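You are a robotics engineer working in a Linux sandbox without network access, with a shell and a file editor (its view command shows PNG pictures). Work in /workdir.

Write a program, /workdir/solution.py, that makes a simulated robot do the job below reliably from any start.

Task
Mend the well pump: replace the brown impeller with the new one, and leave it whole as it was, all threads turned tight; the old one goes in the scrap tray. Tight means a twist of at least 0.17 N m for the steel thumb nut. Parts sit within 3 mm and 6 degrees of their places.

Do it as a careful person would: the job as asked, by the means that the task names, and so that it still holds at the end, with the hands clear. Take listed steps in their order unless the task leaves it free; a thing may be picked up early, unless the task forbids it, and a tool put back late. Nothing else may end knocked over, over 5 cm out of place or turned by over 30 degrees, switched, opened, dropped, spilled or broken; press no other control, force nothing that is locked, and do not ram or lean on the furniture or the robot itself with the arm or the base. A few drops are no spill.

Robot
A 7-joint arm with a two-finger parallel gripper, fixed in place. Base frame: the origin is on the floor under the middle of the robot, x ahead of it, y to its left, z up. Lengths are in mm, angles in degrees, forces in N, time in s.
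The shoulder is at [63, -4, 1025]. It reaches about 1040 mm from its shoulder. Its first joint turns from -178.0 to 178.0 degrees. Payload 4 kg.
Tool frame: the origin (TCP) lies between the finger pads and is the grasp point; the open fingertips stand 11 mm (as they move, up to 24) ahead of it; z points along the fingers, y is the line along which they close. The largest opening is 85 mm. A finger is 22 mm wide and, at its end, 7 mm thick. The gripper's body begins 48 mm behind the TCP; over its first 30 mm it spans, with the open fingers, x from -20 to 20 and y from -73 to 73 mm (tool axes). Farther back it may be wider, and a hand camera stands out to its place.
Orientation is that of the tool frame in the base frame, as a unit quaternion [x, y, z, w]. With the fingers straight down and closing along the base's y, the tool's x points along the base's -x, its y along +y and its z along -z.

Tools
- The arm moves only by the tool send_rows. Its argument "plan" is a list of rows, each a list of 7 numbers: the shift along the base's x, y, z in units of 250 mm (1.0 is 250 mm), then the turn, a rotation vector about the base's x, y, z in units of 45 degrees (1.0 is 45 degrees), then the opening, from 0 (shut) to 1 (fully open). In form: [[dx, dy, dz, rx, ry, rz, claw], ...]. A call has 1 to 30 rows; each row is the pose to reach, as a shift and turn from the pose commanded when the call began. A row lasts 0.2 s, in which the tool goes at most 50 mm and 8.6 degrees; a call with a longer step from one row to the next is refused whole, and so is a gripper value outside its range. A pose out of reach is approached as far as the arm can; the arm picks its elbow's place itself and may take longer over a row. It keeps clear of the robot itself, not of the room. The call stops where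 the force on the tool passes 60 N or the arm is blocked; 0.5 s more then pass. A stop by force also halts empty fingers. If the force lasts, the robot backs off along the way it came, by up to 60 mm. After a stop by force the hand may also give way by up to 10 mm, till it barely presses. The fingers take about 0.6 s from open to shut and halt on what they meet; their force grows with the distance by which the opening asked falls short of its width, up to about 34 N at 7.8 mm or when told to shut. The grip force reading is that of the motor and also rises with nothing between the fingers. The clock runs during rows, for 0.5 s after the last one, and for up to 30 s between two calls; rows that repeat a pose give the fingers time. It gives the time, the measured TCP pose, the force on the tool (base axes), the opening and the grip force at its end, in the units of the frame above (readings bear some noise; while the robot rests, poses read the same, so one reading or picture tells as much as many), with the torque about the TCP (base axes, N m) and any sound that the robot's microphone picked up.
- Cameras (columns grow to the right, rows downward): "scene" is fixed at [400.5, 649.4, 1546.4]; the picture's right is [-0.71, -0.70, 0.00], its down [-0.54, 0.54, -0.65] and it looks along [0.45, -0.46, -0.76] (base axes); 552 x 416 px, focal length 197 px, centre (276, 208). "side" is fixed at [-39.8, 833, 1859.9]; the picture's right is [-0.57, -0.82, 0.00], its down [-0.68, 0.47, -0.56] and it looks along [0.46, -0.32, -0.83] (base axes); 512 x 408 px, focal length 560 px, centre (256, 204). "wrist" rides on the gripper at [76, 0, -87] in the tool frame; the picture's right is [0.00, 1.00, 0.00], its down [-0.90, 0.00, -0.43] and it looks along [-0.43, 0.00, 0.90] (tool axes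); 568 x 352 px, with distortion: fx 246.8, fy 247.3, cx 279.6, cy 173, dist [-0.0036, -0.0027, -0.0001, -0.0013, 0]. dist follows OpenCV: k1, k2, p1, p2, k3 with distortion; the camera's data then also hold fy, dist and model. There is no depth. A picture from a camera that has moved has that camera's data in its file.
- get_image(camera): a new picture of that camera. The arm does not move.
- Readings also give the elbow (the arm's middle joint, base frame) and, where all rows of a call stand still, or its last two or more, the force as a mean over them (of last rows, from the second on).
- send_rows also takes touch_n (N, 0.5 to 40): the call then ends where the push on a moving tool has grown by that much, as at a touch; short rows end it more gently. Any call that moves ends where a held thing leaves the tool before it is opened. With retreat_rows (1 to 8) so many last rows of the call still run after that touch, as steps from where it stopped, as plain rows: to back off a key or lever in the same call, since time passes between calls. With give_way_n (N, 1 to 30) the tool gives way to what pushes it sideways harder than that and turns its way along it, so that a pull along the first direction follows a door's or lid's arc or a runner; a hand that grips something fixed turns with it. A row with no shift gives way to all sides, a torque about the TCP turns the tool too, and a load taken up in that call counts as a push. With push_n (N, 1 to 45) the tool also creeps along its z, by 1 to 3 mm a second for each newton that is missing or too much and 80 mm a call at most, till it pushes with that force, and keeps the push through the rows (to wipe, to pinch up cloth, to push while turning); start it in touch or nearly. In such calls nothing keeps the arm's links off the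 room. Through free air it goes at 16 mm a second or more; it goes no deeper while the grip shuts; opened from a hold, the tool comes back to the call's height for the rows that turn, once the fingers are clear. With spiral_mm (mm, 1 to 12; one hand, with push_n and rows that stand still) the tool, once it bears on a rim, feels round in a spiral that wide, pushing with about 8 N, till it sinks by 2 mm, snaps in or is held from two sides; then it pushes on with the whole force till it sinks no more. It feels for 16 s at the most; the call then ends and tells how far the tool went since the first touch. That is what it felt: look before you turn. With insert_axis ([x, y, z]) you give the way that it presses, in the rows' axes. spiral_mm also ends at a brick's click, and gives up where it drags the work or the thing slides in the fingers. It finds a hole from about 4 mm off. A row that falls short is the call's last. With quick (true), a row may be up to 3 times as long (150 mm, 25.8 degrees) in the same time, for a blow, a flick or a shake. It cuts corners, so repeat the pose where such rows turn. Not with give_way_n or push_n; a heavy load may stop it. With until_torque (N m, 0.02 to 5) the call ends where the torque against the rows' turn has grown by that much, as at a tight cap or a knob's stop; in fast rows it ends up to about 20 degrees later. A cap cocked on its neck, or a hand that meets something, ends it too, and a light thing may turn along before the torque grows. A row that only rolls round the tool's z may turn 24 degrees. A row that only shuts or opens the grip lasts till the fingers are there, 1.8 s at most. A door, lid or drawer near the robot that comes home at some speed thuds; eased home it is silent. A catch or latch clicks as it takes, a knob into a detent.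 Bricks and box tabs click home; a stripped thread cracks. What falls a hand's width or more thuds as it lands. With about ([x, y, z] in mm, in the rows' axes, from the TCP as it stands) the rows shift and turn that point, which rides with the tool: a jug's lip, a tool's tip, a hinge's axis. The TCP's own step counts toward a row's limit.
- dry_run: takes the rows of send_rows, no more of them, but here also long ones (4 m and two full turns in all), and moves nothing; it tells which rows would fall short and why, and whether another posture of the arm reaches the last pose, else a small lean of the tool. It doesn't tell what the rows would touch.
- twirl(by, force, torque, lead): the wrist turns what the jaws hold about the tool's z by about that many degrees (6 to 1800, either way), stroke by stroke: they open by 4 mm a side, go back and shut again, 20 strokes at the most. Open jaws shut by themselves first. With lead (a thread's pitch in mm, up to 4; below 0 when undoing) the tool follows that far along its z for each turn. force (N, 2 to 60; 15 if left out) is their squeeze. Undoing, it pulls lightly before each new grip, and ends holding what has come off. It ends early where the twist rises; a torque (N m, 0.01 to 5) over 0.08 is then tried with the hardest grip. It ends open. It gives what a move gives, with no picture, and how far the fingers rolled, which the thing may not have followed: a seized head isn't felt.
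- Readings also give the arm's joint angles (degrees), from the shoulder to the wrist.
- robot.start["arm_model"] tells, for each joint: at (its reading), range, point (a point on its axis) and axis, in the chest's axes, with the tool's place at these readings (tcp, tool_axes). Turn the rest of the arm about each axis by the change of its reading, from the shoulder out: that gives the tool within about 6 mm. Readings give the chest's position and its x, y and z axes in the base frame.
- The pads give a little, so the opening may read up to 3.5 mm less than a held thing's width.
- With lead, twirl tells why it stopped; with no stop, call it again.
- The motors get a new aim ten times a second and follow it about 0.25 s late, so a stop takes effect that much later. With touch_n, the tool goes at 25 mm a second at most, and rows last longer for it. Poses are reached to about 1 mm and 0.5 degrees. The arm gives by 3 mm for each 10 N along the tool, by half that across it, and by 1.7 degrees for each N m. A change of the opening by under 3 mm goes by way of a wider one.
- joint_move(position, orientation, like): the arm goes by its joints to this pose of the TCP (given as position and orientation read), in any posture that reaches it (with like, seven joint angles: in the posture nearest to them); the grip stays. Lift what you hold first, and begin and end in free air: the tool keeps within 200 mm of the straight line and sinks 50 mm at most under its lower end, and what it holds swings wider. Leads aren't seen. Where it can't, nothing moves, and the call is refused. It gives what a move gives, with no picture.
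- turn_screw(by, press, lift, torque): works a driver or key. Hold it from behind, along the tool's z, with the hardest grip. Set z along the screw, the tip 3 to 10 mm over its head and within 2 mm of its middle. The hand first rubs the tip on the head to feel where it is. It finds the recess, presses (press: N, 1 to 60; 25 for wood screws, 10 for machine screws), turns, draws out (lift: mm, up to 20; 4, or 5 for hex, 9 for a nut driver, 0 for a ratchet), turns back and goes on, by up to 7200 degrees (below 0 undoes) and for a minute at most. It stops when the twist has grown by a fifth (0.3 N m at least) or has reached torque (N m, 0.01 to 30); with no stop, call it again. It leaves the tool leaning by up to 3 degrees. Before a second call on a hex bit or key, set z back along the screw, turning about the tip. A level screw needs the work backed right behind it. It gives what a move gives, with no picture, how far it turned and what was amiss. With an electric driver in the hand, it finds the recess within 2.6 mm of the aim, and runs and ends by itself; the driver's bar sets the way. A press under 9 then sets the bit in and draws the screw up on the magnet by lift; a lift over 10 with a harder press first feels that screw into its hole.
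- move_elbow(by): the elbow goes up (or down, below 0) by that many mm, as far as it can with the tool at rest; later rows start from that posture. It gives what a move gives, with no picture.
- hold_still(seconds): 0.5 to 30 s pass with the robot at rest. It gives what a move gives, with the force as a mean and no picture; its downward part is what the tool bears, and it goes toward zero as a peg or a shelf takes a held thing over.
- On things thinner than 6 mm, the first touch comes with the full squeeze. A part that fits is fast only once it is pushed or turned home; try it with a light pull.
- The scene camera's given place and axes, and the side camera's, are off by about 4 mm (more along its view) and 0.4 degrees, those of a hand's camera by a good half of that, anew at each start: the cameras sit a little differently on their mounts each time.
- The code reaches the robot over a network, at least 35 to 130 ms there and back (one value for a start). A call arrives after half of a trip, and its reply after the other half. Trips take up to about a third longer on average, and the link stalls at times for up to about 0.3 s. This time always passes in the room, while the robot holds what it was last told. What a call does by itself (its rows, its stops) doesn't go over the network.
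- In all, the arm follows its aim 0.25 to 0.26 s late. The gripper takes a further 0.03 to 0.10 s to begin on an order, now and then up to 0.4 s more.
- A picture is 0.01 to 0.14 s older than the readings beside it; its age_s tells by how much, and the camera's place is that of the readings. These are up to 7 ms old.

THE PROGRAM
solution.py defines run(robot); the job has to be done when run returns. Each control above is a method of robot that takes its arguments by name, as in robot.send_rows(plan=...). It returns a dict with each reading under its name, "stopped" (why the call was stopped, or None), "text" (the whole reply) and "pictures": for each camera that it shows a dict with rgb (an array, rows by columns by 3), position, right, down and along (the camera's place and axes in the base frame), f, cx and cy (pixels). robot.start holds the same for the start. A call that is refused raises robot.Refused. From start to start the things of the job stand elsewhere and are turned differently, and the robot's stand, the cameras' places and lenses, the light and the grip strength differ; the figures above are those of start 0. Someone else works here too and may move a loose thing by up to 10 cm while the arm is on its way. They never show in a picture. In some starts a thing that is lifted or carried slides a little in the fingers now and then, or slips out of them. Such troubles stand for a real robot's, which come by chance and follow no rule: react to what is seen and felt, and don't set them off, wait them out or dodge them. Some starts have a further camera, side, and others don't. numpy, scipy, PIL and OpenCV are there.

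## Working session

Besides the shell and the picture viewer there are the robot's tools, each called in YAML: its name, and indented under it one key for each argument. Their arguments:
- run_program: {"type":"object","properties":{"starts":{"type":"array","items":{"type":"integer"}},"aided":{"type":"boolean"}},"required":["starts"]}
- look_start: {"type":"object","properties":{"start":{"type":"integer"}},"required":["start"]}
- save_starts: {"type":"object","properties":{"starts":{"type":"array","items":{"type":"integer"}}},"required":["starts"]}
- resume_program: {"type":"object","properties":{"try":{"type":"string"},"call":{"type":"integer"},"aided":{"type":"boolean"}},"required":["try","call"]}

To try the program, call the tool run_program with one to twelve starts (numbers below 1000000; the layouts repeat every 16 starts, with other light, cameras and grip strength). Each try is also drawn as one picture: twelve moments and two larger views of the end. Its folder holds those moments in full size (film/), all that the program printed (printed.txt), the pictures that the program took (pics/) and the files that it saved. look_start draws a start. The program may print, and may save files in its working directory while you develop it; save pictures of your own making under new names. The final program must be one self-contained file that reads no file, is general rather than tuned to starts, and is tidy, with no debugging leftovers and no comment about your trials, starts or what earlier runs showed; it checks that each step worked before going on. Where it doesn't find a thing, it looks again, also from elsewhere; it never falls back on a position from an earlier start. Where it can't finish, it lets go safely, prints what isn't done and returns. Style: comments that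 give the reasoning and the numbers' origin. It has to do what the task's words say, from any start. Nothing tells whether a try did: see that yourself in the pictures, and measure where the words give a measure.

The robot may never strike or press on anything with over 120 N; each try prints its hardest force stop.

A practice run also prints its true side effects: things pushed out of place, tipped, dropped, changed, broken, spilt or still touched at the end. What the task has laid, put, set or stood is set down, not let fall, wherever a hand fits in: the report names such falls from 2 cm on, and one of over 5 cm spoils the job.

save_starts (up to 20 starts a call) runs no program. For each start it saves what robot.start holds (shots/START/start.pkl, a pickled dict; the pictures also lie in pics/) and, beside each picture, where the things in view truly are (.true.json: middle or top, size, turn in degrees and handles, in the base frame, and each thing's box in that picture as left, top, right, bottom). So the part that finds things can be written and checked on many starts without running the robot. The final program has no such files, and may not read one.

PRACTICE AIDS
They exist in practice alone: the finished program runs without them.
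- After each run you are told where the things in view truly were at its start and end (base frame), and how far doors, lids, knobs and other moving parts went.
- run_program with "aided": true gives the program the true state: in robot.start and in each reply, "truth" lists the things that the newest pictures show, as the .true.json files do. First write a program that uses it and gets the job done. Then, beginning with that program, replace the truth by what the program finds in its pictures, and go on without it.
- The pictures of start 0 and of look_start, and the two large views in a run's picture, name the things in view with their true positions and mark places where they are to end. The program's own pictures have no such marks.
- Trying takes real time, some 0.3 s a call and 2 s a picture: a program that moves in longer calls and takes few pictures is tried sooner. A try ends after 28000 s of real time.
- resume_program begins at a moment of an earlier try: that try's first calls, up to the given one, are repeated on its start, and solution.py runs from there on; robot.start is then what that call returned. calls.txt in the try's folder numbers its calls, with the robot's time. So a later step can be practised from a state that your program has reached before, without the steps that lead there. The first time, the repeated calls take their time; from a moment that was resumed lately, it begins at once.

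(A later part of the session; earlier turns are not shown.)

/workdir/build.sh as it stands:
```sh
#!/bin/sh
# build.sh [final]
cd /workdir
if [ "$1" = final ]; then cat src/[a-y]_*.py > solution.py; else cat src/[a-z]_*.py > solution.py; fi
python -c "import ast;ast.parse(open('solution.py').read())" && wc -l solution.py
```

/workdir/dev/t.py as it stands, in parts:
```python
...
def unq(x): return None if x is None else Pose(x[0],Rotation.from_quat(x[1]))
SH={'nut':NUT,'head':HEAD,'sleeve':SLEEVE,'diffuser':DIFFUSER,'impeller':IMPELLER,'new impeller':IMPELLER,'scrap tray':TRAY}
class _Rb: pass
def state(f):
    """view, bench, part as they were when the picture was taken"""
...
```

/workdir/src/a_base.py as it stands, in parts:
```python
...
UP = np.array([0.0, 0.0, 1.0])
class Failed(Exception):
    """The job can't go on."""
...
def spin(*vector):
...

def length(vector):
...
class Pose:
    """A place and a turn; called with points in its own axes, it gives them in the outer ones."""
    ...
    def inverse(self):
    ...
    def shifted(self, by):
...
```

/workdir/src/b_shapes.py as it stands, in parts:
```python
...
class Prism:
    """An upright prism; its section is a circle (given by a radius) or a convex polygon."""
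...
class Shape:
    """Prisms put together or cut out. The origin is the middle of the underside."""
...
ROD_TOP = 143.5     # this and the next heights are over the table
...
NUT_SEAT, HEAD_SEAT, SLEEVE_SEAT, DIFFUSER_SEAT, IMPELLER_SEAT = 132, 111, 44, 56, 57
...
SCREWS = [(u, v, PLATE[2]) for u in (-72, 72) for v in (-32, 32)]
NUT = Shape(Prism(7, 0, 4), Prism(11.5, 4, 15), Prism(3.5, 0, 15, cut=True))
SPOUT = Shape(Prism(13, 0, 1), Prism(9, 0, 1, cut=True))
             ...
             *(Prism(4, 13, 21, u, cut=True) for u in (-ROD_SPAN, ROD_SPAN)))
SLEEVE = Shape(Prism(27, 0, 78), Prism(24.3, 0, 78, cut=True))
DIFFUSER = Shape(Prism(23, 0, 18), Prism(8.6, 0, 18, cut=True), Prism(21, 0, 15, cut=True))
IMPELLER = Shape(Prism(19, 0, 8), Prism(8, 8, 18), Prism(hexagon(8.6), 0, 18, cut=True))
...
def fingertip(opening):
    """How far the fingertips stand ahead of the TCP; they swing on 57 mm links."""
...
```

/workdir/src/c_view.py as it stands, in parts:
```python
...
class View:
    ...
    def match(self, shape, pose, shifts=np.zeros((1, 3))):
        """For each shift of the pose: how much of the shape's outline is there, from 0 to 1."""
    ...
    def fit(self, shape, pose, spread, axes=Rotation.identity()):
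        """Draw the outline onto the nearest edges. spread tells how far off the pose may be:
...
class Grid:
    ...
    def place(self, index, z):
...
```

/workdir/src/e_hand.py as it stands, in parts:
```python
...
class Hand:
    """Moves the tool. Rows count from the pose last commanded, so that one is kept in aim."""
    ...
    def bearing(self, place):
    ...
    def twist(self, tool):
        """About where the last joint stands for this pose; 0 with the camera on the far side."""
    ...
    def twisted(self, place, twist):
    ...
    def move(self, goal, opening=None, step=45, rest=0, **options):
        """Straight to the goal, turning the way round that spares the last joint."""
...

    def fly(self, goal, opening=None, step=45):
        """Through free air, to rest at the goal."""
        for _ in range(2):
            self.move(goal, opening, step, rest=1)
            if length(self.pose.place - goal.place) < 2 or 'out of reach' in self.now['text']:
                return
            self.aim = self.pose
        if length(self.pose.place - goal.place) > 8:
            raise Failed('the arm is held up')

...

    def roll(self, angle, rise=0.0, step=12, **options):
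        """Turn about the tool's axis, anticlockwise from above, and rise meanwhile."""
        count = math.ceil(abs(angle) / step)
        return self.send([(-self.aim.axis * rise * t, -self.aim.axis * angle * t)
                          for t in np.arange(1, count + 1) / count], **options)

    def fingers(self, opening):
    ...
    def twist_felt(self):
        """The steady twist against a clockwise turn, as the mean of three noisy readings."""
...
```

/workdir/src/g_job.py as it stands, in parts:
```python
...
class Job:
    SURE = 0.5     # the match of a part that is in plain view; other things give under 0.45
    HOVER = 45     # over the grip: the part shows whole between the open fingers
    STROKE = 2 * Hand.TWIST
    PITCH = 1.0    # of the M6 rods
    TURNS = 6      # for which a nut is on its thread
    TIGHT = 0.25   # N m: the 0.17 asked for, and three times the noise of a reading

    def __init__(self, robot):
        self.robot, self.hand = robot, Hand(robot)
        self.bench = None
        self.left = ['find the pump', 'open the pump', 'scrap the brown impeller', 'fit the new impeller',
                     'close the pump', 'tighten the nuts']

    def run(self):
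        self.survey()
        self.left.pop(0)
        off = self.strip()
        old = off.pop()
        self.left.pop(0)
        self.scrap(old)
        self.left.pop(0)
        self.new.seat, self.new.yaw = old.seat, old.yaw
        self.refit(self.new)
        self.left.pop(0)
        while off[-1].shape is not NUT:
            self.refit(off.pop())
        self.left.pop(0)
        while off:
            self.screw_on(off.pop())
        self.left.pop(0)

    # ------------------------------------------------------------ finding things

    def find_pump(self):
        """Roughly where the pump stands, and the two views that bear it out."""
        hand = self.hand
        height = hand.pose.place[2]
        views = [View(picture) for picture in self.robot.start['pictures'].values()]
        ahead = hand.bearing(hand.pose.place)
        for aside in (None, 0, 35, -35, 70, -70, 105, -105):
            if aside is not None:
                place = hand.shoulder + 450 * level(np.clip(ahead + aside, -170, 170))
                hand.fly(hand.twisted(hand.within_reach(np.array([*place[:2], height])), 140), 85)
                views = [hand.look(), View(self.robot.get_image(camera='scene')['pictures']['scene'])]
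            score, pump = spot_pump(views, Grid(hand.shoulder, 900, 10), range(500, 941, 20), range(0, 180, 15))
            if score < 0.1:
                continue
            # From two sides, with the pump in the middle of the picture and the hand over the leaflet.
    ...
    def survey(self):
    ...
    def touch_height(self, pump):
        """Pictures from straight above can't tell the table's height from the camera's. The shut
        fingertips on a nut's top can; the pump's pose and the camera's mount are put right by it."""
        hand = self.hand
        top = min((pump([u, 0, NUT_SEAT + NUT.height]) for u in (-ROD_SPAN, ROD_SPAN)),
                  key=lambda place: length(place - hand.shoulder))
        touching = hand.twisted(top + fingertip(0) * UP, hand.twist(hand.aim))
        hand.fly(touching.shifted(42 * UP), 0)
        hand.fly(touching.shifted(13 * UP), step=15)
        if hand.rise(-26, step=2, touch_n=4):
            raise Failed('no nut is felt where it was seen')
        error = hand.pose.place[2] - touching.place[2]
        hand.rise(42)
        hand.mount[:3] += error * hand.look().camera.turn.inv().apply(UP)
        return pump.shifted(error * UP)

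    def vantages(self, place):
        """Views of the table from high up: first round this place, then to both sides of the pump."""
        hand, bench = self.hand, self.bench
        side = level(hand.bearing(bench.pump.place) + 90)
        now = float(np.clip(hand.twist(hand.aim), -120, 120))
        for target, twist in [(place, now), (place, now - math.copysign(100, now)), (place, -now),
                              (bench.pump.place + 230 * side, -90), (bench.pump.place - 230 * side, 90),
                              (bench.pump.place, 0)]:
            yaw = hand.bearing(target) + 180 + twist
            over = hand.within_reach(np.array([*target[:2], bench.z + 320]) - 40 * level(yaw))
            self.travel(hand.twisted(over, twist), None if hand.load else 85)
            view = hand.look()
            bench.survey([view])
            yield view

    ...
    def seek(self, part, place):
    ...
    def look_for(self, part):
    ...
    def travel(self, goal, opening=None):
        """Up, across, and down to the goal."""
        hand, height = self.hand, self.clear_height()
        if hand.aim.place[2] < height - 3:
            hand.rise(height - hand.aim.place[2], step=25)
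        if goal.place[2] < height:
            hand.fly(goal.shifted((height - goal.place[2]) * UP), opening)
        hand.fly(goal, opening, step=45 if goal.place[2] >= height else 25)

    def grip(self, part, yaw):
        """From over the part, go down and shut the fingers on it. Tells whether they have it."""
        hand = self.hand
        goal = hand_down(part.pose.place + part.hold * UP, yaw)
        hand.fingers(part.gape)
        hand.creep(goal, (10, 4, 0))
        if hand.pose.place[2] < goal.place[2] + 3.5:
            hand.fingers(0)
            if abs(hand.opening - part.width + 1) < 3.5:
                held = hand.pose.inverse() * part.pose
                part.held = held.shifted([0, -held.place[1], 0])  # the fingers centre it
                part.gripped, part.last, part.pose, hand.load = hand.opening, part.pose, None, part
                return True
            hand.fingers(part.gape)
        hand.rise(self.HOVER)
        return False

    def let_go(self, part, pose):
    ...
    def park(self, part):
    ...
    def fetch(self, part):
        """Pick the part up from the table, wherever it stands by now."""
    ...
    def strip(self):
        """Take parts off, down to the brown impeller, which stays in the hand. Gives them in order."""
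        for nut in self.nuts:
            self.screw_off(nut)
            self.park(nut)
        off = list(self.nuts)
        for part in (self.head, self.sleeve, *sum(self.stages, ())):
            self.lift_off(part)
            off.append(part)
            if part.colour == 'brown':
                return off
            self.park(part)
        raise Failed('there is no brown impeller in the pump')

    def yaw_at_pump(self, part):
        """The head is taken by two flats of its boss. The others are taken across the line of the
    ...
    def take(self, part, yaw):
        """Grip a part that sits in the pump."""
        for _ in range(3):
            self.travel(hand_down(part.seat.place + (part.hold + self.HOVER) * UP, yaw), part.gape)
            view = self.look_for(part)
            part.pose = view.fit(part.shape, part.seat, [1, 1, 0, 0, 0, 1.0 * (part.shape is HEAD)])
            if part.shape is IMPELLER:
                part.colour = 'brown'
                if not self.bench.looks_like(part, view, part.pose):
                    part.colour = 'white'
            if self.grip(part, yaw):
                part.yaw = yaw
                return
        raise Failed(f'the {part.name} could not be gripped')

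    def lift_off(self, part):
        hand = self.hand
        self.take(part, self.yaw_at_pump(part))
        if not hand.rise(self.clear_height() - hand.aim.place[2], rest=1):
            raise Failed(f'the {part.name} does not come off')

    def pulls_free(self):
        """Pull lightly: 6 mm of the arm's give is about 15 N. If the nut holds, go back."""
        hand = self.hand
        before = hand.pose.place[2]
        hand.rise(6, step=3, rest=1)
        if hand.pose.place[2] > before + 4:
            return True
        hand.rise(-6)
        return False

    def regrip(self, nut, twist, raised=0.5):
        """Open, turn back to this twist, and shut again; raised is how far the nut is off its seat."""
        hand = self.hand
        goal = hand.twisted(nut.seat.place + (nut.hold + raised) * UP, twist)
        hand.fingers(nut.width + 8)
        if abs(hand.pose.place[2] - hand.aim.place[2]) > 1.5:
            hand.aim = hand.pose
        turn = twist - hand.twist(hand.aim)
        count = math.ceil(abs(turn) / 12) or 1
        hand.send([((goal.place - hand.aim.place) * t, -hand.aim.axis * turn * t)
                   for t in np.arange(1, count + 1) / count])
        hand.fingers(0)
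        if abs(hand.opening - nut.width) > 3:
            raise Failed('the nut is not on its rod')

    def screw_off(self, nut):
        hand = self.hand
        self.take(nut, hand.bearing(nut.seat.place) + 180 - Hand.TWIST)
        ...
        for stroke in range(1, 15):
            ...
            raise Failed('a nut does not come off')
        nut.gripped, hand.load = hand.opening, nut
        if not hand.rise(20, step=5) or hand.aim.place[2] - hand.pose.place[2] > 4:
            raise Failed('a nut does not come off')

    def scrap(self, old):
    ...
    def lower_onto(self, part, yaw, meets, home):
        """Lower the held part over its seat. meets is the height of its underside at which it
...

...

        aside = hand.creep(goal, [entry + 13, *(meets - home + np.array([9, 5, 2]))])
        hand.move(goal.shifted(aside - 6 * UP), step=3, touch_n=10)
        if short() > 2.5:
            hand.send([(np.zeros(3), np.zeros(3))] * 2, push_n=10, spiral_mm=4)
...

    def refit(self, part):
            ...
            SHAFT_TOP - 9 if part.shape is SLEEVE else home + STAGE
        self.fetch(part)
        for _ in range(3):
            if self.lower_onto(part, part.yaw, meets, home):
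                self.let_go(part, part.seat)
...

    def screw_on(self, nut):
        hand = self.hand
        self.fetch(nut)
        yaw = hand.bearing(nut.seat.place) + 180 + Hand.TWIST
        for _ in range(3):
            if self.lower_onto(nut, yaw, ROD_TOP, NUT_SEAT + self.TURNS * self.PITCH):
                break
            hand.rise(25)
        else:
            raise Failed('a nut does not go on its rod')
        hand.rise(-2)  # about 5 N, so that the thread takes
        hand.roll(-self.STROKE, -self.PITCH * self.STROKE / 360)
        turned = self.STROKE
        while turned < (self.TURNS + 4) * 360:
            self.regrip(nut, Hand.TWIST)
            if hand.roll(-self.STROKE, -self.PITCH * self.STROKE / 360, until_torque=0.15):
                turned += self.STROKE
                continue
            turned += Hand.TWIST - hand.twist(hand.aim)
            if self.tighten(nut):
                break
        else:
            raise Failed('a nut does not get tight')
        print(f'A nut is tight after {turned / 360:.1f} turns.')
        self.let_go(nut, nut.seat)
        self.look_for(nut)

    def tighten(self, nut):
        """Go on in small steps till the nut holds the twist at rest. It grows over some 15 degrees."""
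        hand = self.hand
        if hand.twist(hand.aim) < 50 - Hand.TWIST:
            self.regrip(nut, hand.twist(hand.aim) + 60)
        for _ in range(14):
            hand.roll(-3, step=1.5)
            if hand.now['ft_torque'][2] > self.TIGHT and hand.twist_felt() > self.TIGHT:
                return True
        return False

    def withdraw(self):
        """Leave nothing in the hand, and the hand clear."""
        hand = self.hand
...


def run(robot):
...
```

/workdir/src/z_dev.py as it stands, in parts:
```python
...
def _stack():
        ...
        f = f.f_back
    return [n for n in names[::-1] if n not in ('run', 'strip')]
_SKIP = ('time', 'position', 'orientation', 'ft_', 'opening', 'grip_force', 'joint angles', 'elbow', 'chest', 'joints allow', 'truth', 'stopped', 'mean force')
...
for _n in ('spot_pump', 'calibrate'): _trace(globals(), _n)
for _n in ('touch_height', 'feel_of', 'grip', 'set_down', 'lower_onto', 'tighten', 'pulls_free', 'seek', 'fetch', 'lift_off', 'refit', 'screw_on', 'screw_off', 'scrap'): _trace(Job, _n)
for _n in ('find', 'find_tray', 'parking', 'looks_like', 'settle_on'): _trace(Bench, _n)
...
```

View /tmp/m.png

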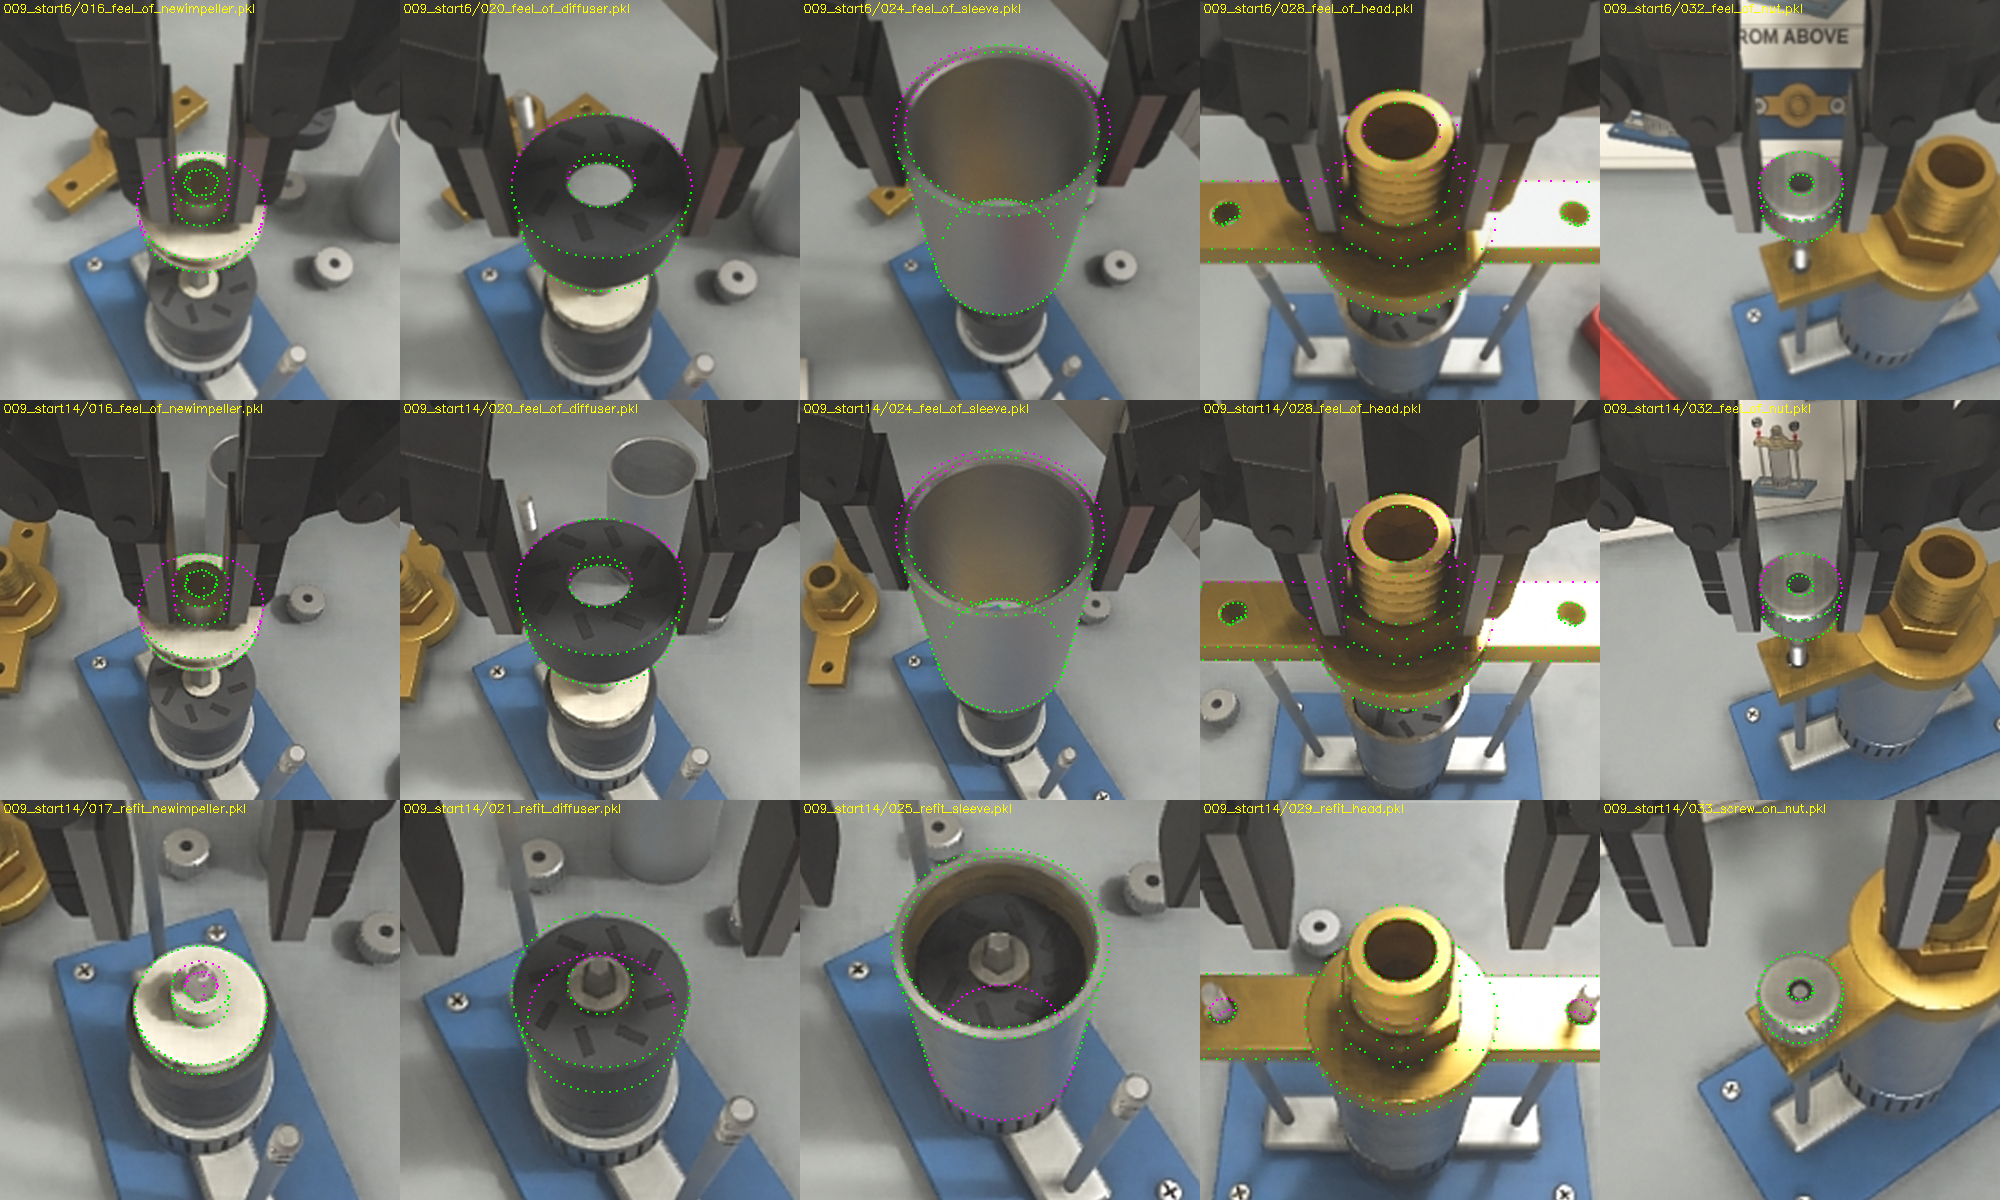

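```bash
cd /workdir; cat > /tmp/t11.py <<'E'
exec(open('/workdir/dev/t.py').read())
def data(name):
    D=[]
    for f in sorted(glob.glob(f'runs/009*/*feel_of_{name}.pkl')):
        v,B,part=state(f); D.append((v,v.tool*part.held))
    return D
def rep(D,shape,label):
    out=[];ms=[]
    for v,pose in D:
        p=v.fit(shape,pose,[1.5,.3,1.5,.5,3,0],v.tool.turn)
        a,b=v.tool.inverse()*pose,v.tool.inverse()*p
        c=[0,0,shape.height/2]
        out.append(np.r_[b(c)-a(c),np.degrees(b.axis-a.axis)[0]]); ms.append(v.match(shape,p)[0])
    print(label,np.mean(out,0),np.std(out,0),round(np.mean(ms),3))
D=data('diffuser')
for R,H,r,t in [(23,18,8.6,3),(23,18,8.6,1.5),(23,18,8.6,1),(22.7,18,8.6,1.5),(22.5,18,8.6,1.5),(22.7,17.5,8.6,1.5),(22.7,18,9,1.5),(22.7,18,9,2),(22.7,17.5,9,2),(22.7,17,9,2),(23,17,9,2),(23,17.5,9,1.5)]:
    rep(D,Shape(Prism(R,0,H),Prism(r,0,H,cut=True),Prism(21,0,H-t-.7,cut=True)),(R,H,r,t))
D=data('sleeve')
for R,H,r in [(27,78,24.3),(27,77,24.3),(26.5,78,24.3),(26.5,78,24),(27,77.5,24),(26.7,77.3,24.3),(27,77,24),(27,76.5,24),(27,77,24.6),(26.7,77,24)]:
    rep(D,Shape(Prism(R,0,H),Prism(r,0,H,cut=True)),(R,H,r))
D=data('nut')
for R,H,r,n in [(11.5,15,3.5,4),(11.5,15,3.5,4.5),(11.5,15,3.5,5),(11.5,14.5,3.5,4),(11.5,14.5,3.2,5),(11.8,14.5,3.5,5),(11.2,15,3.5,5),(11.2,15,3.2,4),(11.5,15,3,4),(11.5,15,3,5)]:
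    rep(D,Shape(Prism(7,0,n),Prism(R,n,H),Prism(r,0,H,cut=True)),(R,H,r,n))
E
python /tmp/t11.py
```

```text
(23, 18, 8.6, 3) [-0.96  0.2   1.22  0.35] [0.16 0.04 0.33 0.15] 0.576
(23, 18, 8.6, 1.5) [-0.95  0.2   1.21  0.32] [0.17 0.04 0.32 0.13] 0.547
(23, 18, 8.6, 1) [-0.96  0.2   1.22  0.34] [0.16 0.04 0.31 0.09] 0.512
(22.7, 18, 8.6, 1.5) [-0.25  0.2   0.32  0.45] [0.15 0.04 0.38 0.13] 0.534
(22.5, 18, 8.6, 1.5) [ 0.21  0.18 -0.28  0.36] [0.14 0.05 0.38 0.29] 0.52
(22.7, 17.5, 8.6, 1.5) [-0.12  0.21 -0.22  0.29] [0.12 0.04 0.28 0.16] 0.544
(22.7, 18, 9, 1.5) [-0.31  0.2   0.19 -0.87] [0.1  0.03 0.25 1.11] 0.499
(22.7, 18, 9, 2) [-0.3   0.19  0.2  -0.85] [0.1  0.04 0.26 1.09] 0.531
(22.7, 17.5, 9, 2) [-0.14  0.18 -0.29 -0.32] [0.13 0.06 0.43 0.85] 0.547
(22.7, 17, 9, 2) [ 0.06  0.2  -0.88  0.2 ] [0.11 0.03 0.27 0.13] 0.505
(23, 17, 9, 2) [-0.66  0.2   0.   -0.04] [0.08 0.03 0.16 0.18] 0.514
(23, 17.5, 9, 1.5) [-0.78  0.2   0.46 -0.41] [0.12 0.05 0.36 0.46] 0.55
(27, 78, 24.3) [-0.38 -0.15  1.48 -0.05] [0.71 0.16 0.33 0.04] 0.522
(27, 77, 24.3) [-0.33 -0.14  0.9  -0.27] [0.68 0.15 0.63 0.05] 0.518
(26.5, 78, 24.3) [ 0.63 -0.12 -0.16 -0.04] [0.66 0.19 0.15 0.05] 0.528
(26.5, 78, 24) [ 0.59 -0.11 -0.78 -0.29] [0.55 0.2  0.57 0.61] 0.493
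(27, 77.5, 24) [-0.28 -0.12  1.08  0.04] [0.54 0.11 0.42 0.19] 0.495
(26.7, 77.3, 24.3) [ 0.18 -0.13  0.3  -0.22] [0.7  0.18 0.43 0.06] 0.53
(27, 77, 24) [-0.34 -0.1   0.93 -0.12] [0.5  0.11 0.38 0.17] 0.494
(27, 76.5, 24) [-0.28 -0.1   0.48 -0.25] [0.5  0.1  0.39 0.17] 0.495
(27, 77, 24.6) [-0.47 -0.14  1.14 -0.54] [0.7  0.17 0.75 0.05] 0.526
(26.7, 77, 24) [ 0.23 -0.12  0.21 -0.01] [0.66 0.18 0.35 0.03] 0.521
(11.5, 15, 3.5, 4) [-0.54  0.04  0.19 -2.54] [0.19 0.2  0.31 0.48] 0.605
(11.5, 15, 3.5, 4.5) [-0.31  0.04 -0.05 -2.21] [0.16 0.18 0.28 0.88] 0.588
(11.5, 15, 3.5, 5) [-0.25  0.03 -0.11 -1.51] [0.22 0.14 0.36 1.56] 0.574
(11.5, 14.5, 3.5, 4) [-0.46  0.03 -0.34 -1.7 ] [0.13 0.17 0.31 1.33] 0.576
(11.5, 14.5, 3.2, 5) [-0.1  -0.03 -0.62  0.24] [0.37 0.05 0.25 0.82] 0.513
(11.8, 14.5, 3.5, 5) [-0.14 -0.01 -0.44 -0.11] [0.22 0.13 0.24 0.39] 0.499
(11.2, 15, 3.5, 5) [-0.34  0.02 -0.24 -1.23] [0.2  0.19 0.31 0.52] 0.579
(11.2, 15, 3.2, 4) [-0.06  0.02 -0.6  -1.49] [0.19 0.19 0.21 0.31] 0.607
(11.5, 15, 3, 4) [-0.41  0.01 -0.   -0.7 ] [0.16 0.16 0.24 1.8 ] 0.56
(11.5, 15, 3, 5) [ 0.13  0.01 -0.37  0.53] [0.26 0.13 0.18 0.43] 0.534
```

```bash
cd /workdir; python - <<'E'
p='src/b_shapes.py'; s=open(p).read()
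s=s.replace("NUT = Shape(Prism(7, 0, 4), Prism(11.5, 4, 15), Prism(3.5, 0, 15, cut=True))","NUT = Shape(Prism(7, 0, 4), Prism(11.3, 4, 15), Prism(3.2, 0, 15, cut=True))")
s=s.replace("SLEEVE = Shape(Prism(27, 0, 78), Prism(24.3, 0, 78, cut=True))","SLEEVE = Shape(Prism(26.6, 0, 77.8), Prism(24.3, 0, 77.8, cut=True))")
s=s.replace("DIFFUSER = Shape(Prism(23, 0, 18), Prism(8.6, 0, 18, cut=True), Prism(21, 0, 15, cut=True))","DIFFUSER = Shape(Prism(22.7, 0, 17.8), Prism(8.6, 0, 17.8, cut=True), Prism(21, 0, 14.8, cut=True))")
open(p,'w').write(s)

p='src/e_hand.py'; s=open(p).read()
a=s.index("    def fly("); b=s.index("    def roll(")
s=s[:a]+'''    def settle(self):
        """Put the aim right, in free air. Half of the miss is taken for its error; the rest is
        the joints' friction, which leaves the tool up to a millimetre off, each time another way."""
        lean = (self.pose.turn * self.aim.turn.inv()).as_rotvec(degrees=True)
        self.aim = Pose((self.aim.place + self.pose.place) / 2, spin(lean / 2) * self.aim.turn)

    def fly(self, goal, opening=None, step=45):
        """Through free air, to rest at the goal."""
        for _ in range(2):
            self.move(goal, opening, step, rest=1)
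            if length(self.pose.place - goal.place) < 4 or 'out of reach' in self.now['text']:
                return
            self.aim = self.pose
        if length(self.pose.place - goal.place) > 8:
            raise Failed('the arm is held up')

    def rise(self, by, step=12, **options):
        return self.move(self.aim.shifted(by * UP), step=step, **options)

    def creep(self, goal, heights):
        """Down by way of these heights over the goal. Tells whether nothing was touched."""
        for height in heights:
            if not self.move(goal.shifted(height * UP), step=5, touch_n=8):
                return False
            self.settle()
        return True

'''+s[b:]
open(p,'w').write(s)

p='src/g_job.py'; s=open(p).read()
a=s.index("    def run(self):"); b=s.index("    # ------------------------------------------------------------ finding things")
s=s[:a]+'''    def run(self):
        self.survey()
        self.left.pop(0)
        off = self.strip()
        old = off.pop()
        self.left.pop(0)
        self.carry(old, self.scrap)
        self.left.pop(0)
        self.new.seat, self.new.yaw = old.seat, old.yaw
        self.carry(self.new, self.refit)
        self.left.pop(0)
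        while off[-1].shape is not NUT:
            self.carry(off.pop(), self.refit)
        self.left.pop(0)
        for nut in reversed(off):
            self.carry(nut, self.screw_on)
        self.tighten_all()
        self.left.pop(0)

    def carry(self, part, deliver):
        """Bring the part where it belongs. If it slips out of the fingers, get it back."""
        hand = self.hand
        for _ in range(5):
            try:
                if hand.load is not part:
                    self.fetch(part)
                return deliver(part)
            except Slipped:
                print(f'The {part.name} has slipped out of the fingers.')
                hand.load, part.pose = None, None
                self.seek(part, hand.pose.place)
        raise Failed(f'the {part.name} keeps slipping')

'''+s[b:]

s=s.replace('''        touching = hand.twisted(top + fingertip(0) * UP, hand.twist(hand.aim))
        hand.fly(touching.shifted(42 * UP), 0)
        hand.fly(touching.shifted(13 * UP), step=15)
        if hand.rise(-26, step=2, touch_n=4):
            raise Failed('no nut is felt where it was seen')
        error = hand.pose.place[2] - touching.place[2]
        hand.rise(42)
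''','''        error = self.touch(top)
''')
s=s.replace('''    def vantages(''','''    def touch(self, top):
        """Feel with the shut fingertips how much higher than this place a nut's top is."""
        hand = self.hand
        touching = hand.twisted(top + fingertip(0) * UP, hand.twist(hand.aim))
        hand.fly(touching.shifted(42 * UP))
        hand.fingers(0)
        hand.fly(touching.shifted(13 * UP), step=15)
        if hand.rise(-26, step=2, touch_n=4):
            raise Failed('no nut is felt where it should be')
        error = hand.pose.place[2] - touching.place[2]
        hand.rise(42)
        return error

    def vantages(''')
s=s.replace('''        hand.creep(goal, (10, 4, 0))
        if hand.pose.place[2] < goal.place[2] + 3.5:
''','''        if hand.creep(goal, (10, 4, 0)) or hand.pose.place[2] < goal.place[2] + 2:
''')
s=s.replace('''        for nut in self.nuts:
            self.screw_off(nut)
            self.park(nut)
''','''        for nut in self.nuts:
            self.screw_off(nut)
            self.carry(nut, self.park)
''')
s=s.replace('''            self.lift_off(part)
            off.append(part)
            if part.colour == 'brown':
                return off
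            self.park(part)
''','''            self.take(part, self.yaw_at_pump(part))
            off.append(part)
            if part.colour == 'brown':
                return off
            self.carry(part, self.park)
''')
a=s.index("    def lift_off("); b=s.index("    def pulls_free(")
s=s[:a]+s[b:]
s=s.replace('''        if hand.aim.place[2] < height - 3:
            hand.rise(height - hand.aim.place[2], step=25)
''','''        if hand.aim.place[2] < height - 3 and not hand.rise(height - hand.aim.place[2], step=15):
            if hand.now['stopped']:
                raise Failed('the hand is held down')
''')
s=s.replace('''        if abs(hand.pose.place[2] - hand.aim.place[2]) > 1.5:
            hand.aim = hand.pose
''','''        hand.settle()
''')
s=s.replace('''        nut.gripped, hand.load = hand.opening, nut
        if not hand.rise(20, step=5) or hand.aim.place[2] - hand.pose.place[2] > 4:
            raise Failed('a nut does not come off')
''','''        nut.gripped, hand.load = hand.opening, nut
''')
s=s.replace('''        aside = hand.creep(goal, [entry + 13, *(meets - home + np.array([9, 5, 2]))])
        hand.move(goal.shifted(aside - 6 * UP), step=3, touch_n=10)
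''','''        hand.creep(goal, [entry + 13, *(meets - home + np.array([9, 5, 2]))])
        hand.move(goal.shifted(-6 * UP), step=3, touch_n=10)
''')
s=s.replace('''        self.fetch(part)
        for _ in range(3):
            if self.lower_onto(part, part.yaw''','''        for _ in range(3):
            if self.lower_onto(part, part.yaw''')
a=s.index("    def screw_on("); b=s.index("    def withdraw(")
s=s[:a]+'''    def screw_on(self, nut):
        """Start the nut and run it down till it is just short of the head. If one were tightened
        while the other ear is free, it would lever the head up out of the sleeve."""
        hand = self.hand
        yaw = hand.bearing(nut.seat.place) + 180 + Hand.TWIST
        for _ in range(3):
            if self.lower_onto(nut, yaw, ROD_TOP, NUT_SEAT + self.TURNS * self.PITCH):
                break
            hand.rise(25)
        else:
            raise Failed('a nut does not go on its rod')
        gap = self.TURNS * self.PITCH
        for _ in range(4):
            if gap > (self.TURNS - 1) * self.PITCH:
                hand.rise(-2)  # about 5 N, so that the thread takes
            # The first run stays well short, since only a touch tells where the nut has got to.
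            angle = 360 * (gap - (1.5 if gap > 3 else self.SHORT)) / self.PITCH
            while angle > 0:
                stroke = min(angle, self.STROKE)
                hand.roll(-stroke, -self.PITCH * stroke / 360)
                angle, gap = angle - stroke, gap - self.PITCH * stroke / 360
                if angle > 0:
                    self.regrip(nut, Hand.TWIST, gap)
            self.let_go(nut, nut.seat)
            gap = self.touch(nut.seat([0, 0, NUT.height]))
            if gap < 2 * self.SHORT:
                return
            self.grip_nut(nut, gap)
        raise Failed('a nut does not take its thread')

    def grip_nut(self, nut, raised):
        """Come down on a nut that is on its thread, with a whole stroke ahead."""
        goal = self.hand.twisted(nut.seat.place + (nut.hold + raised) * UP, Hand.TWIST)
        self.travel(goal.shifted(self.HOVER * UP), nut.width + 8)
        if not self.hand.creep(goal, (20, 3)):
            raise Failed('the fingers do not get round a nut')
        self.regrip(nut, Hand.TWIST, raised)

    def tighten(self, nut):
        """Turn in small steps till the nut holds the twist at rest, which grows over some 15
        degrees. Gives how far that was."""
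        hand = self.hand
        self.grip_nut(nut, 0.3)
        for angle in range(5, 720, 5):
            if hand.twist(hand.aim) < 5 - Hand.TWIST:
                self.regrip(nut, Hand.TWIST)
            hand.roll(-5, step=2.5)
            if hand.now['ft_torque'][2] > self.TIGHT and hand.twist_felt() > self.TIGHT:
                self.let_go(nut, nut.seat)
                return angle
        raise Failed('a nut does not get tight')

    def tighten_all(self):
        """Each nut in turn, till one is found still tight after the other was worked on."""
        for count, nut in enumerate(self.nuts * 4):
            if self.tighten(nut) <= 15 and count > 1:
                self.look_for(nut)
                return
        raise Failed('the nuts do not stay tight')

'''+s[b:]
s=s.replace("    TIGHT = 0.25 ","    SHORT = 0.25   # the gap under a nut that is run down but not yet tightened\n    TIGHT = 0.25 ")
open(p,'w').write(s)
p='src/z_dev.py'; s=open(p).read()
s=s.replace("'lift_off', ","'touch', ")
s=s.replace("not in ('run', 'strip')","not in ('run', 'strip', 'carry')")
open(p,'w').write(s)
E
./build.sh
```

```text
1361 solution.py
```

run_program:
  starts: [0,1,2,3,4,5,7,8]
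  aided: true

```text
start 0: the program ran to its end; ended at 951 s after 556 calls; force stops 0; side effects: none; picture: runs/010_start0/film.png
truly, at the start (base frame, mm): impeller middle [438.0, 350.0, 729.0], turned -15.0 degrees; steel sleeve middle [548.0, 463.0, 803.0], turned -45.0 degrees; brass pump head middle [548.0, 463.0, 859.0], turned -45.0 degrees; steel thumb nut middle [511.0, 500.0, 860.0], turned -45.0 degrees; steel thumb nut middle [585.0, 426.0, 860.0], turned -45.0 degrees; scrap tray top [427.0, 569.0, 724.0], turned -20.0 degrees
truly, at the end (base frame, mm): impeller middle [548.0, 463.0, 822.0], turned 13.0 degrees; steel sleeve middle [548.0, 463.0, 803.0], turned -45.0 degrees; brass pump head middle [549.0, 462.0, 859.0], turned -45.0 degrees; steel thumb nut middle [511.0, 500.0, 860.0], turned -153.0 degrees; steel thumb nut middle [585.0, 426.0, 860.0], turned 108.0 degrees; brown impeller middle [427.0, 572.0, 733.0], turned -45.0 degrees; scrap tray top [427.0, 569.0, 724.0], turned -20.0 degrees; scrap tray middle [427.0, 569.0, 734.0], turned -20.0 degrees; pump leaflet middle [809.0, 608.0, 853.0], turned -60.0 degrees
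The pump is mended.

start 1: the program ran to its end; ended at 1042 s after 611 calls; force stops 0; side effects: none; picture: runs/010_start1/film.png
truly, at the start (base frame, mm): impeller middle [471.0, 368.0, 729.0], turned 75.0 degrees; steel sleeve middle [513.0, 498.0, 803.0], turned -45.0 degrees; brass pump head middle [513.0, 498.0, 859.0], turned -45.0 degrees; steel thumb nut middle [476.0, 535.0, 860.0], turned -45.0 degrees; steel thumb nut middle [550.0, 462.0, 860.0], turned -45.0 degrees; scrap tray top [297.0, 550.0, 724.0], turned 112.0 degrees
truly, at the end (base frame, mm): impeller middle [513.0, 499.0, 822.0], turned -163.0 degrees; steel sleeve middle [513.0, 498.0, 803.0], turned -41.0 degrees; brass pump head middle [514.0, 498.0, 859.0], turned -45.0 degrees; steel thumb nut middle [550.0, 462.0, 860.0], turned 63.0 degrees; steel thumb nut middle [476.0, 535.0, 860.0], turned 66.0 degrees; brown impeller middle [295.0, 549.0, 733.0], turned -45.0 degrees; scrap tray top [297.0, 550.0, 724.0], turned 112.0 degrees; pump leaflet middle [598.0, 655.0, 853.0], turned -40.0 degrees; scrap tray middle [297.0, 550.0, 734.0], turned 112.0 degrees
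The nut has slipped out of the fingers.
The pump is mended.

start 2: the program ran to its end; ended at 919 s after 526 calls; force stops 0; side effects: none; picture: runs/010_start2/film.png
truly, at the start (base frame, mm): impeller middle [306.0, 384.0, 729.0], turned -161.0 degrees; steel sleeve middle [407.0, 392.0, 803.0], turned -45.0 degrees; brass pump head middle [407.0, 392.0, 859.0], turned -45.0 degrees; steel thumb nut middle [370.0, 429.0, 860.0], turned -45.0 degrees; steel thumb nut middle [443.0, 356.0, 860.0], turned -45.0 degrees; scrap tray top [256.0, 563.0, 724.0], turned 114.0 degrees; scrap tray middle [256.0, 563.0, 734.0], turned 114.0 degrees
truly, at the end (base frame, mm): impeller middle [407.0, 392.0, 822.0], turned 81.0 degrees; steel sleeve middle [407.0, 393.0, 803.0], turned -45.0 degrees; brass pump head middle [407.0, 393.0, 859.0], turned -45.0 degrees; steel thumb nut middle [370.0, 429.0, 860.0], turned -161.0 degrees; steel thumb nut middle [443.0, 356.0, 860.0], turned 106.0 degrees; brown impeller middle [254.0, 565.0, 733.0], turned -45.0 degrees; scrap tray top [256.0, 563.0, 724.0], turned 114.0 degrees; pump leaflet middle [601.0, 607.0, 853.0], turned -49.0 degrees; scrap tray middle [256.0, 563.0, 734.0], turned 114.0 degrees
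The pump is mended.

start 3: the program ran to its end; ended at 1055 s after 628 calls; force stops 0; side effects: none; picture: runs/010_start3/film.png
truly, at the start (base frame, mm): impeller middle [464.0, 454.0, 729.0], turned -151.0 degrees; steel sleeve middle [371.0, 428.0, 803.0], turned -45.0 degrees; brass pump head middle [371.0, 428.0, 859.0], turned -45.0 degrees; steel thumb nut middle [335.0, 464.0, 860.0], turned -45.0 degrees; steel thumb nut middle [408.0, 391.0, 860.0], turned -45.0 degrees; scrap tray top [227.0, 559.0, 724.0], turned 55.0 degrees; scrap tray middle [227.0, 559.0, 734.0], turned 55.0 degrees
truly, at the end (base frame, mm): impeller middle [371.0, 428.0, 822.0], turned -105.0 degrees; steel sleeve middle [372.0, 428.0, 803.0], turned -44.0 degrees; brass pump head middle [372.0, 428.0, 859.0], turned -45.0 degrees; steel thumb nut middle [335.0, 464.0, 860.0], turned -174.0 degrees; steel thumb nut middle [408.0, 391.0, 860.0], turned 105.0 degrees; brown impeller middle [224.0, 564.0, 733.0], turned -45.0 degrees; scrap tray top [227.0, 559.0, 724.0], turned 55.0 degrees; scrap tray middle [227.0, 559.0, 734.0], turned 55.0 degrees; pump leaflet middle [461.0, 711.0, 853.0], turned -57.0 degrees
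Stopped: the nuts do not stay tight.
Not done: tighten the nuts.

start 4: the program ran to its end; ended at 592 s after 297 calls; force stops 0; side effects: none; picture: runs/010_start4/film.png
truly, at the start (base frame, mm): impeller middle [169.0, 480.0, 729.0], turned -48.0 degrees; steel sleeve middle [442.0, 428.0, 803.0], turned -45.0 degrees; brass pump head middle [442.0, 428.0, 859.0], turned -45.0 degrees; steel thumb nut middle [405.0, 464.0, 860.0], turned -45.0 degrees; steel thumb nut middle [479.0, 391.0, 860.0], turned -45.0 degrees; scrap tray top [317.0, 546.0, 724.0], turned -89.0 degrees
truly, at the end (base frame, mm): impeller middle [442.0, 428.0, 822.0], turned -42.0 degrees; black diffuser middle [442.0, 428.0, 821.0], turned -45.0 degrees; steel sleeve middle [442.0, 427.0, 803.0], turned -48.0 degrees; brass pump head middle [442.0, 283.0, 747.0], turned -60.0 degrees; steel thumb nut middle [339.0, 406.0, 727.0], turned 174.0 degrees; steel thumb nut middle [375.0, 359.0, 727.0], turned -176.0 degrees; brown impeller middle [318.0, 548.0, 733.0], turned -45.0 degrees; scrap tray top [317.0, 546.0, 724.0], turned -89.0 degrees; scrap tray middle [317.0, 546.0, 734.0], turned -89.0 degrees; pump leaflet middle [575.0, 688.0, 853.0], turned -28.0 degrees
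Stopped: the head does not go home.
Not done: close the pump, tighten the nuts.

start 5: the program ran to its end; ended at 964 s after 527 calls; force stops 0; side effects: none; picture: runs/010_start5/film.png
truly, at the start (base frame, mm): impeller middle [373.0, 468.0, 729.0], turned 169.0 degrees; steel sleeve middle [477.0, 534.0, 803.0], turned -45.0 degrees; brass pump head middle [477.0, 534.0, 859.0], turned -45.0 degrees; steel thumb nut middle [441.0, 571.0, 860.0], turned -45.0 degrees; steel thumb nut middle [514.0, 497.0, 860.0], turned -45.0 degrees; scrap tray top [334.0, 678.0, 724.0], turned 38.0 degrees
truly, at the end (base frame, mm): impeller middle [477.0, 534.0, 822.0], turned 135.0 degrees; steel sleeve middle [477.0, 534.0, 803.0], turned -44.0 degrees; brass pump head middle [478.0, 534.0, 859.0], turned -45.0 degrees; steel thumb nut middle [441.0, 571.0, 860.0], turned -175.0 degrees; steel thumb nut middle [514.0, 497.0, 860.0], turned 115.0 degrees; brown impeller middle [333.0, 682.0, 733.0], turned -45.0 degrees; scrap tray top [334.0, 678.0, 724.0], turned 38.0 degrees; pump leaflet middle [659.0, 749.0, 853.0], turned -64.0 degrees; scrap tray middle [334.0, 678.0, 734.0], turned 38.0 degrees
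The pump is mended.

start 7: the program ran to its end; ended at 1034 s after 638 calls; force stops 0; side effects: none; picture: runs/010_start7/film.png
truly, at the start (base frame, mm): impeller middle [630.0, -322.0, 729.0], turned -147.0 degrees; steel sleeve middle [463.0, -406.0, 803.0], turned -135.0 degrees; brass pump head middle [463.0, -406.0, 859.0], turned -135.0 degrees; steel thumb nut middle [500.0, -370.0, 860.0], turned -135.0 degrees; steel thumb nut middle [427.0, -443.0, 860.0], turned -135.0 degrees; scrap tray top [564.0, -149.0, 724.0], turned -110.0 degrees; scrap tray middle [564.0, -149.0, 734.0], turned -110.0 degrees
truly, at the end (base frame, mm): impeller middle [463.0, -407.0, 822.0], turned -133.0 degrees; steel sleeve middle [463.0, -406.0, 803.0], turned -135.0 degrees; brass pump head middle [462.0, -407.0, 859.0], turned -135.0 degrees; steel thumb nut middle [500.0, -370.0, 860.0], turned 94.0 degrees; steel thumb nut middle [427.0, -443.0, 860.0], turned 30.0 degrees; scrap tray top [564.0, -149.0, 724.0], turned -110.0 degrees; scrap tray middle [564.0, -149.0, 734.0], turned -110.0 degrees; pump leaflet middle [609.0, -665.0, 853.0], turned -143.0 degrees
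The pump is mended.

start 8: the program ran to its end; ended at 522 s after 269 calls; force stops 0; side effects: pump sleeve on the floor; picture: runs/010_start8/film.png
truly, at the start (base frame, mm): impeller middle [399.0, 433.0, 729.0], turned 165.0 degrees; steel sleeve middle [477.0, 463.0, 803.0], turned -45.0 degrees; brass pump head middle [477.0, 463.0, 859.0], turned -45.0 degrees; steel thumb nut middle [441.0, 500.0, 860.0], turned -45.0 degrees; steel thumb nut middle [514.0, 426.0, 860.0], turned -45.0 degrees; scrap tray top [319.0, 555.0, 724.0], turned 56.0 degrees; scrap tray middle [319.0, 555.0, 734.0], turned 56.0 degrees
truly, at the end (base frame, mm): black diffuser middle [478.0, 464.0, 785.0], turned -44.0 degrees; black diffuser middle [478.0, 464.0, 803.0], turned -44.0 degrees; impeller middle [478.0, 463.0, 822.0], turned 77.0 degrees; black diffuser middle [478.0, 464.0, 821.0], turned -44.0 degrees; steel sleeve middle [-463.0, 882.0, 27.0], turned -57.0 degrees; brass pump head middle [462.0, 294.0, 747.0], turned -15.0 degrees; steel thumb nut middle [567.0, 367.0, 727.0], turned 148.0 degrees; steel thumb nut middle [533.0, 344.0, 727.0], turned -166.0 degrees; brown impeller middle [321.0, 555.0, 733.0], turned -45.0 degrees; scrap tray top [319.0, 555.0, 724.0], turned 56.0 degrees; scrap tray middle [319.0, 555.0, 734.0], turned 56.0 degrees; pump leaflet middle [714.0, 670.0, 853.0], turned -57.0 degrees
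The nut has slipped out of the fingers.
The sleeve has slipped out of the fingers.
Stopped: the sleeve is not to be seen.
Not done: close the pump, tighten the nuts.
```

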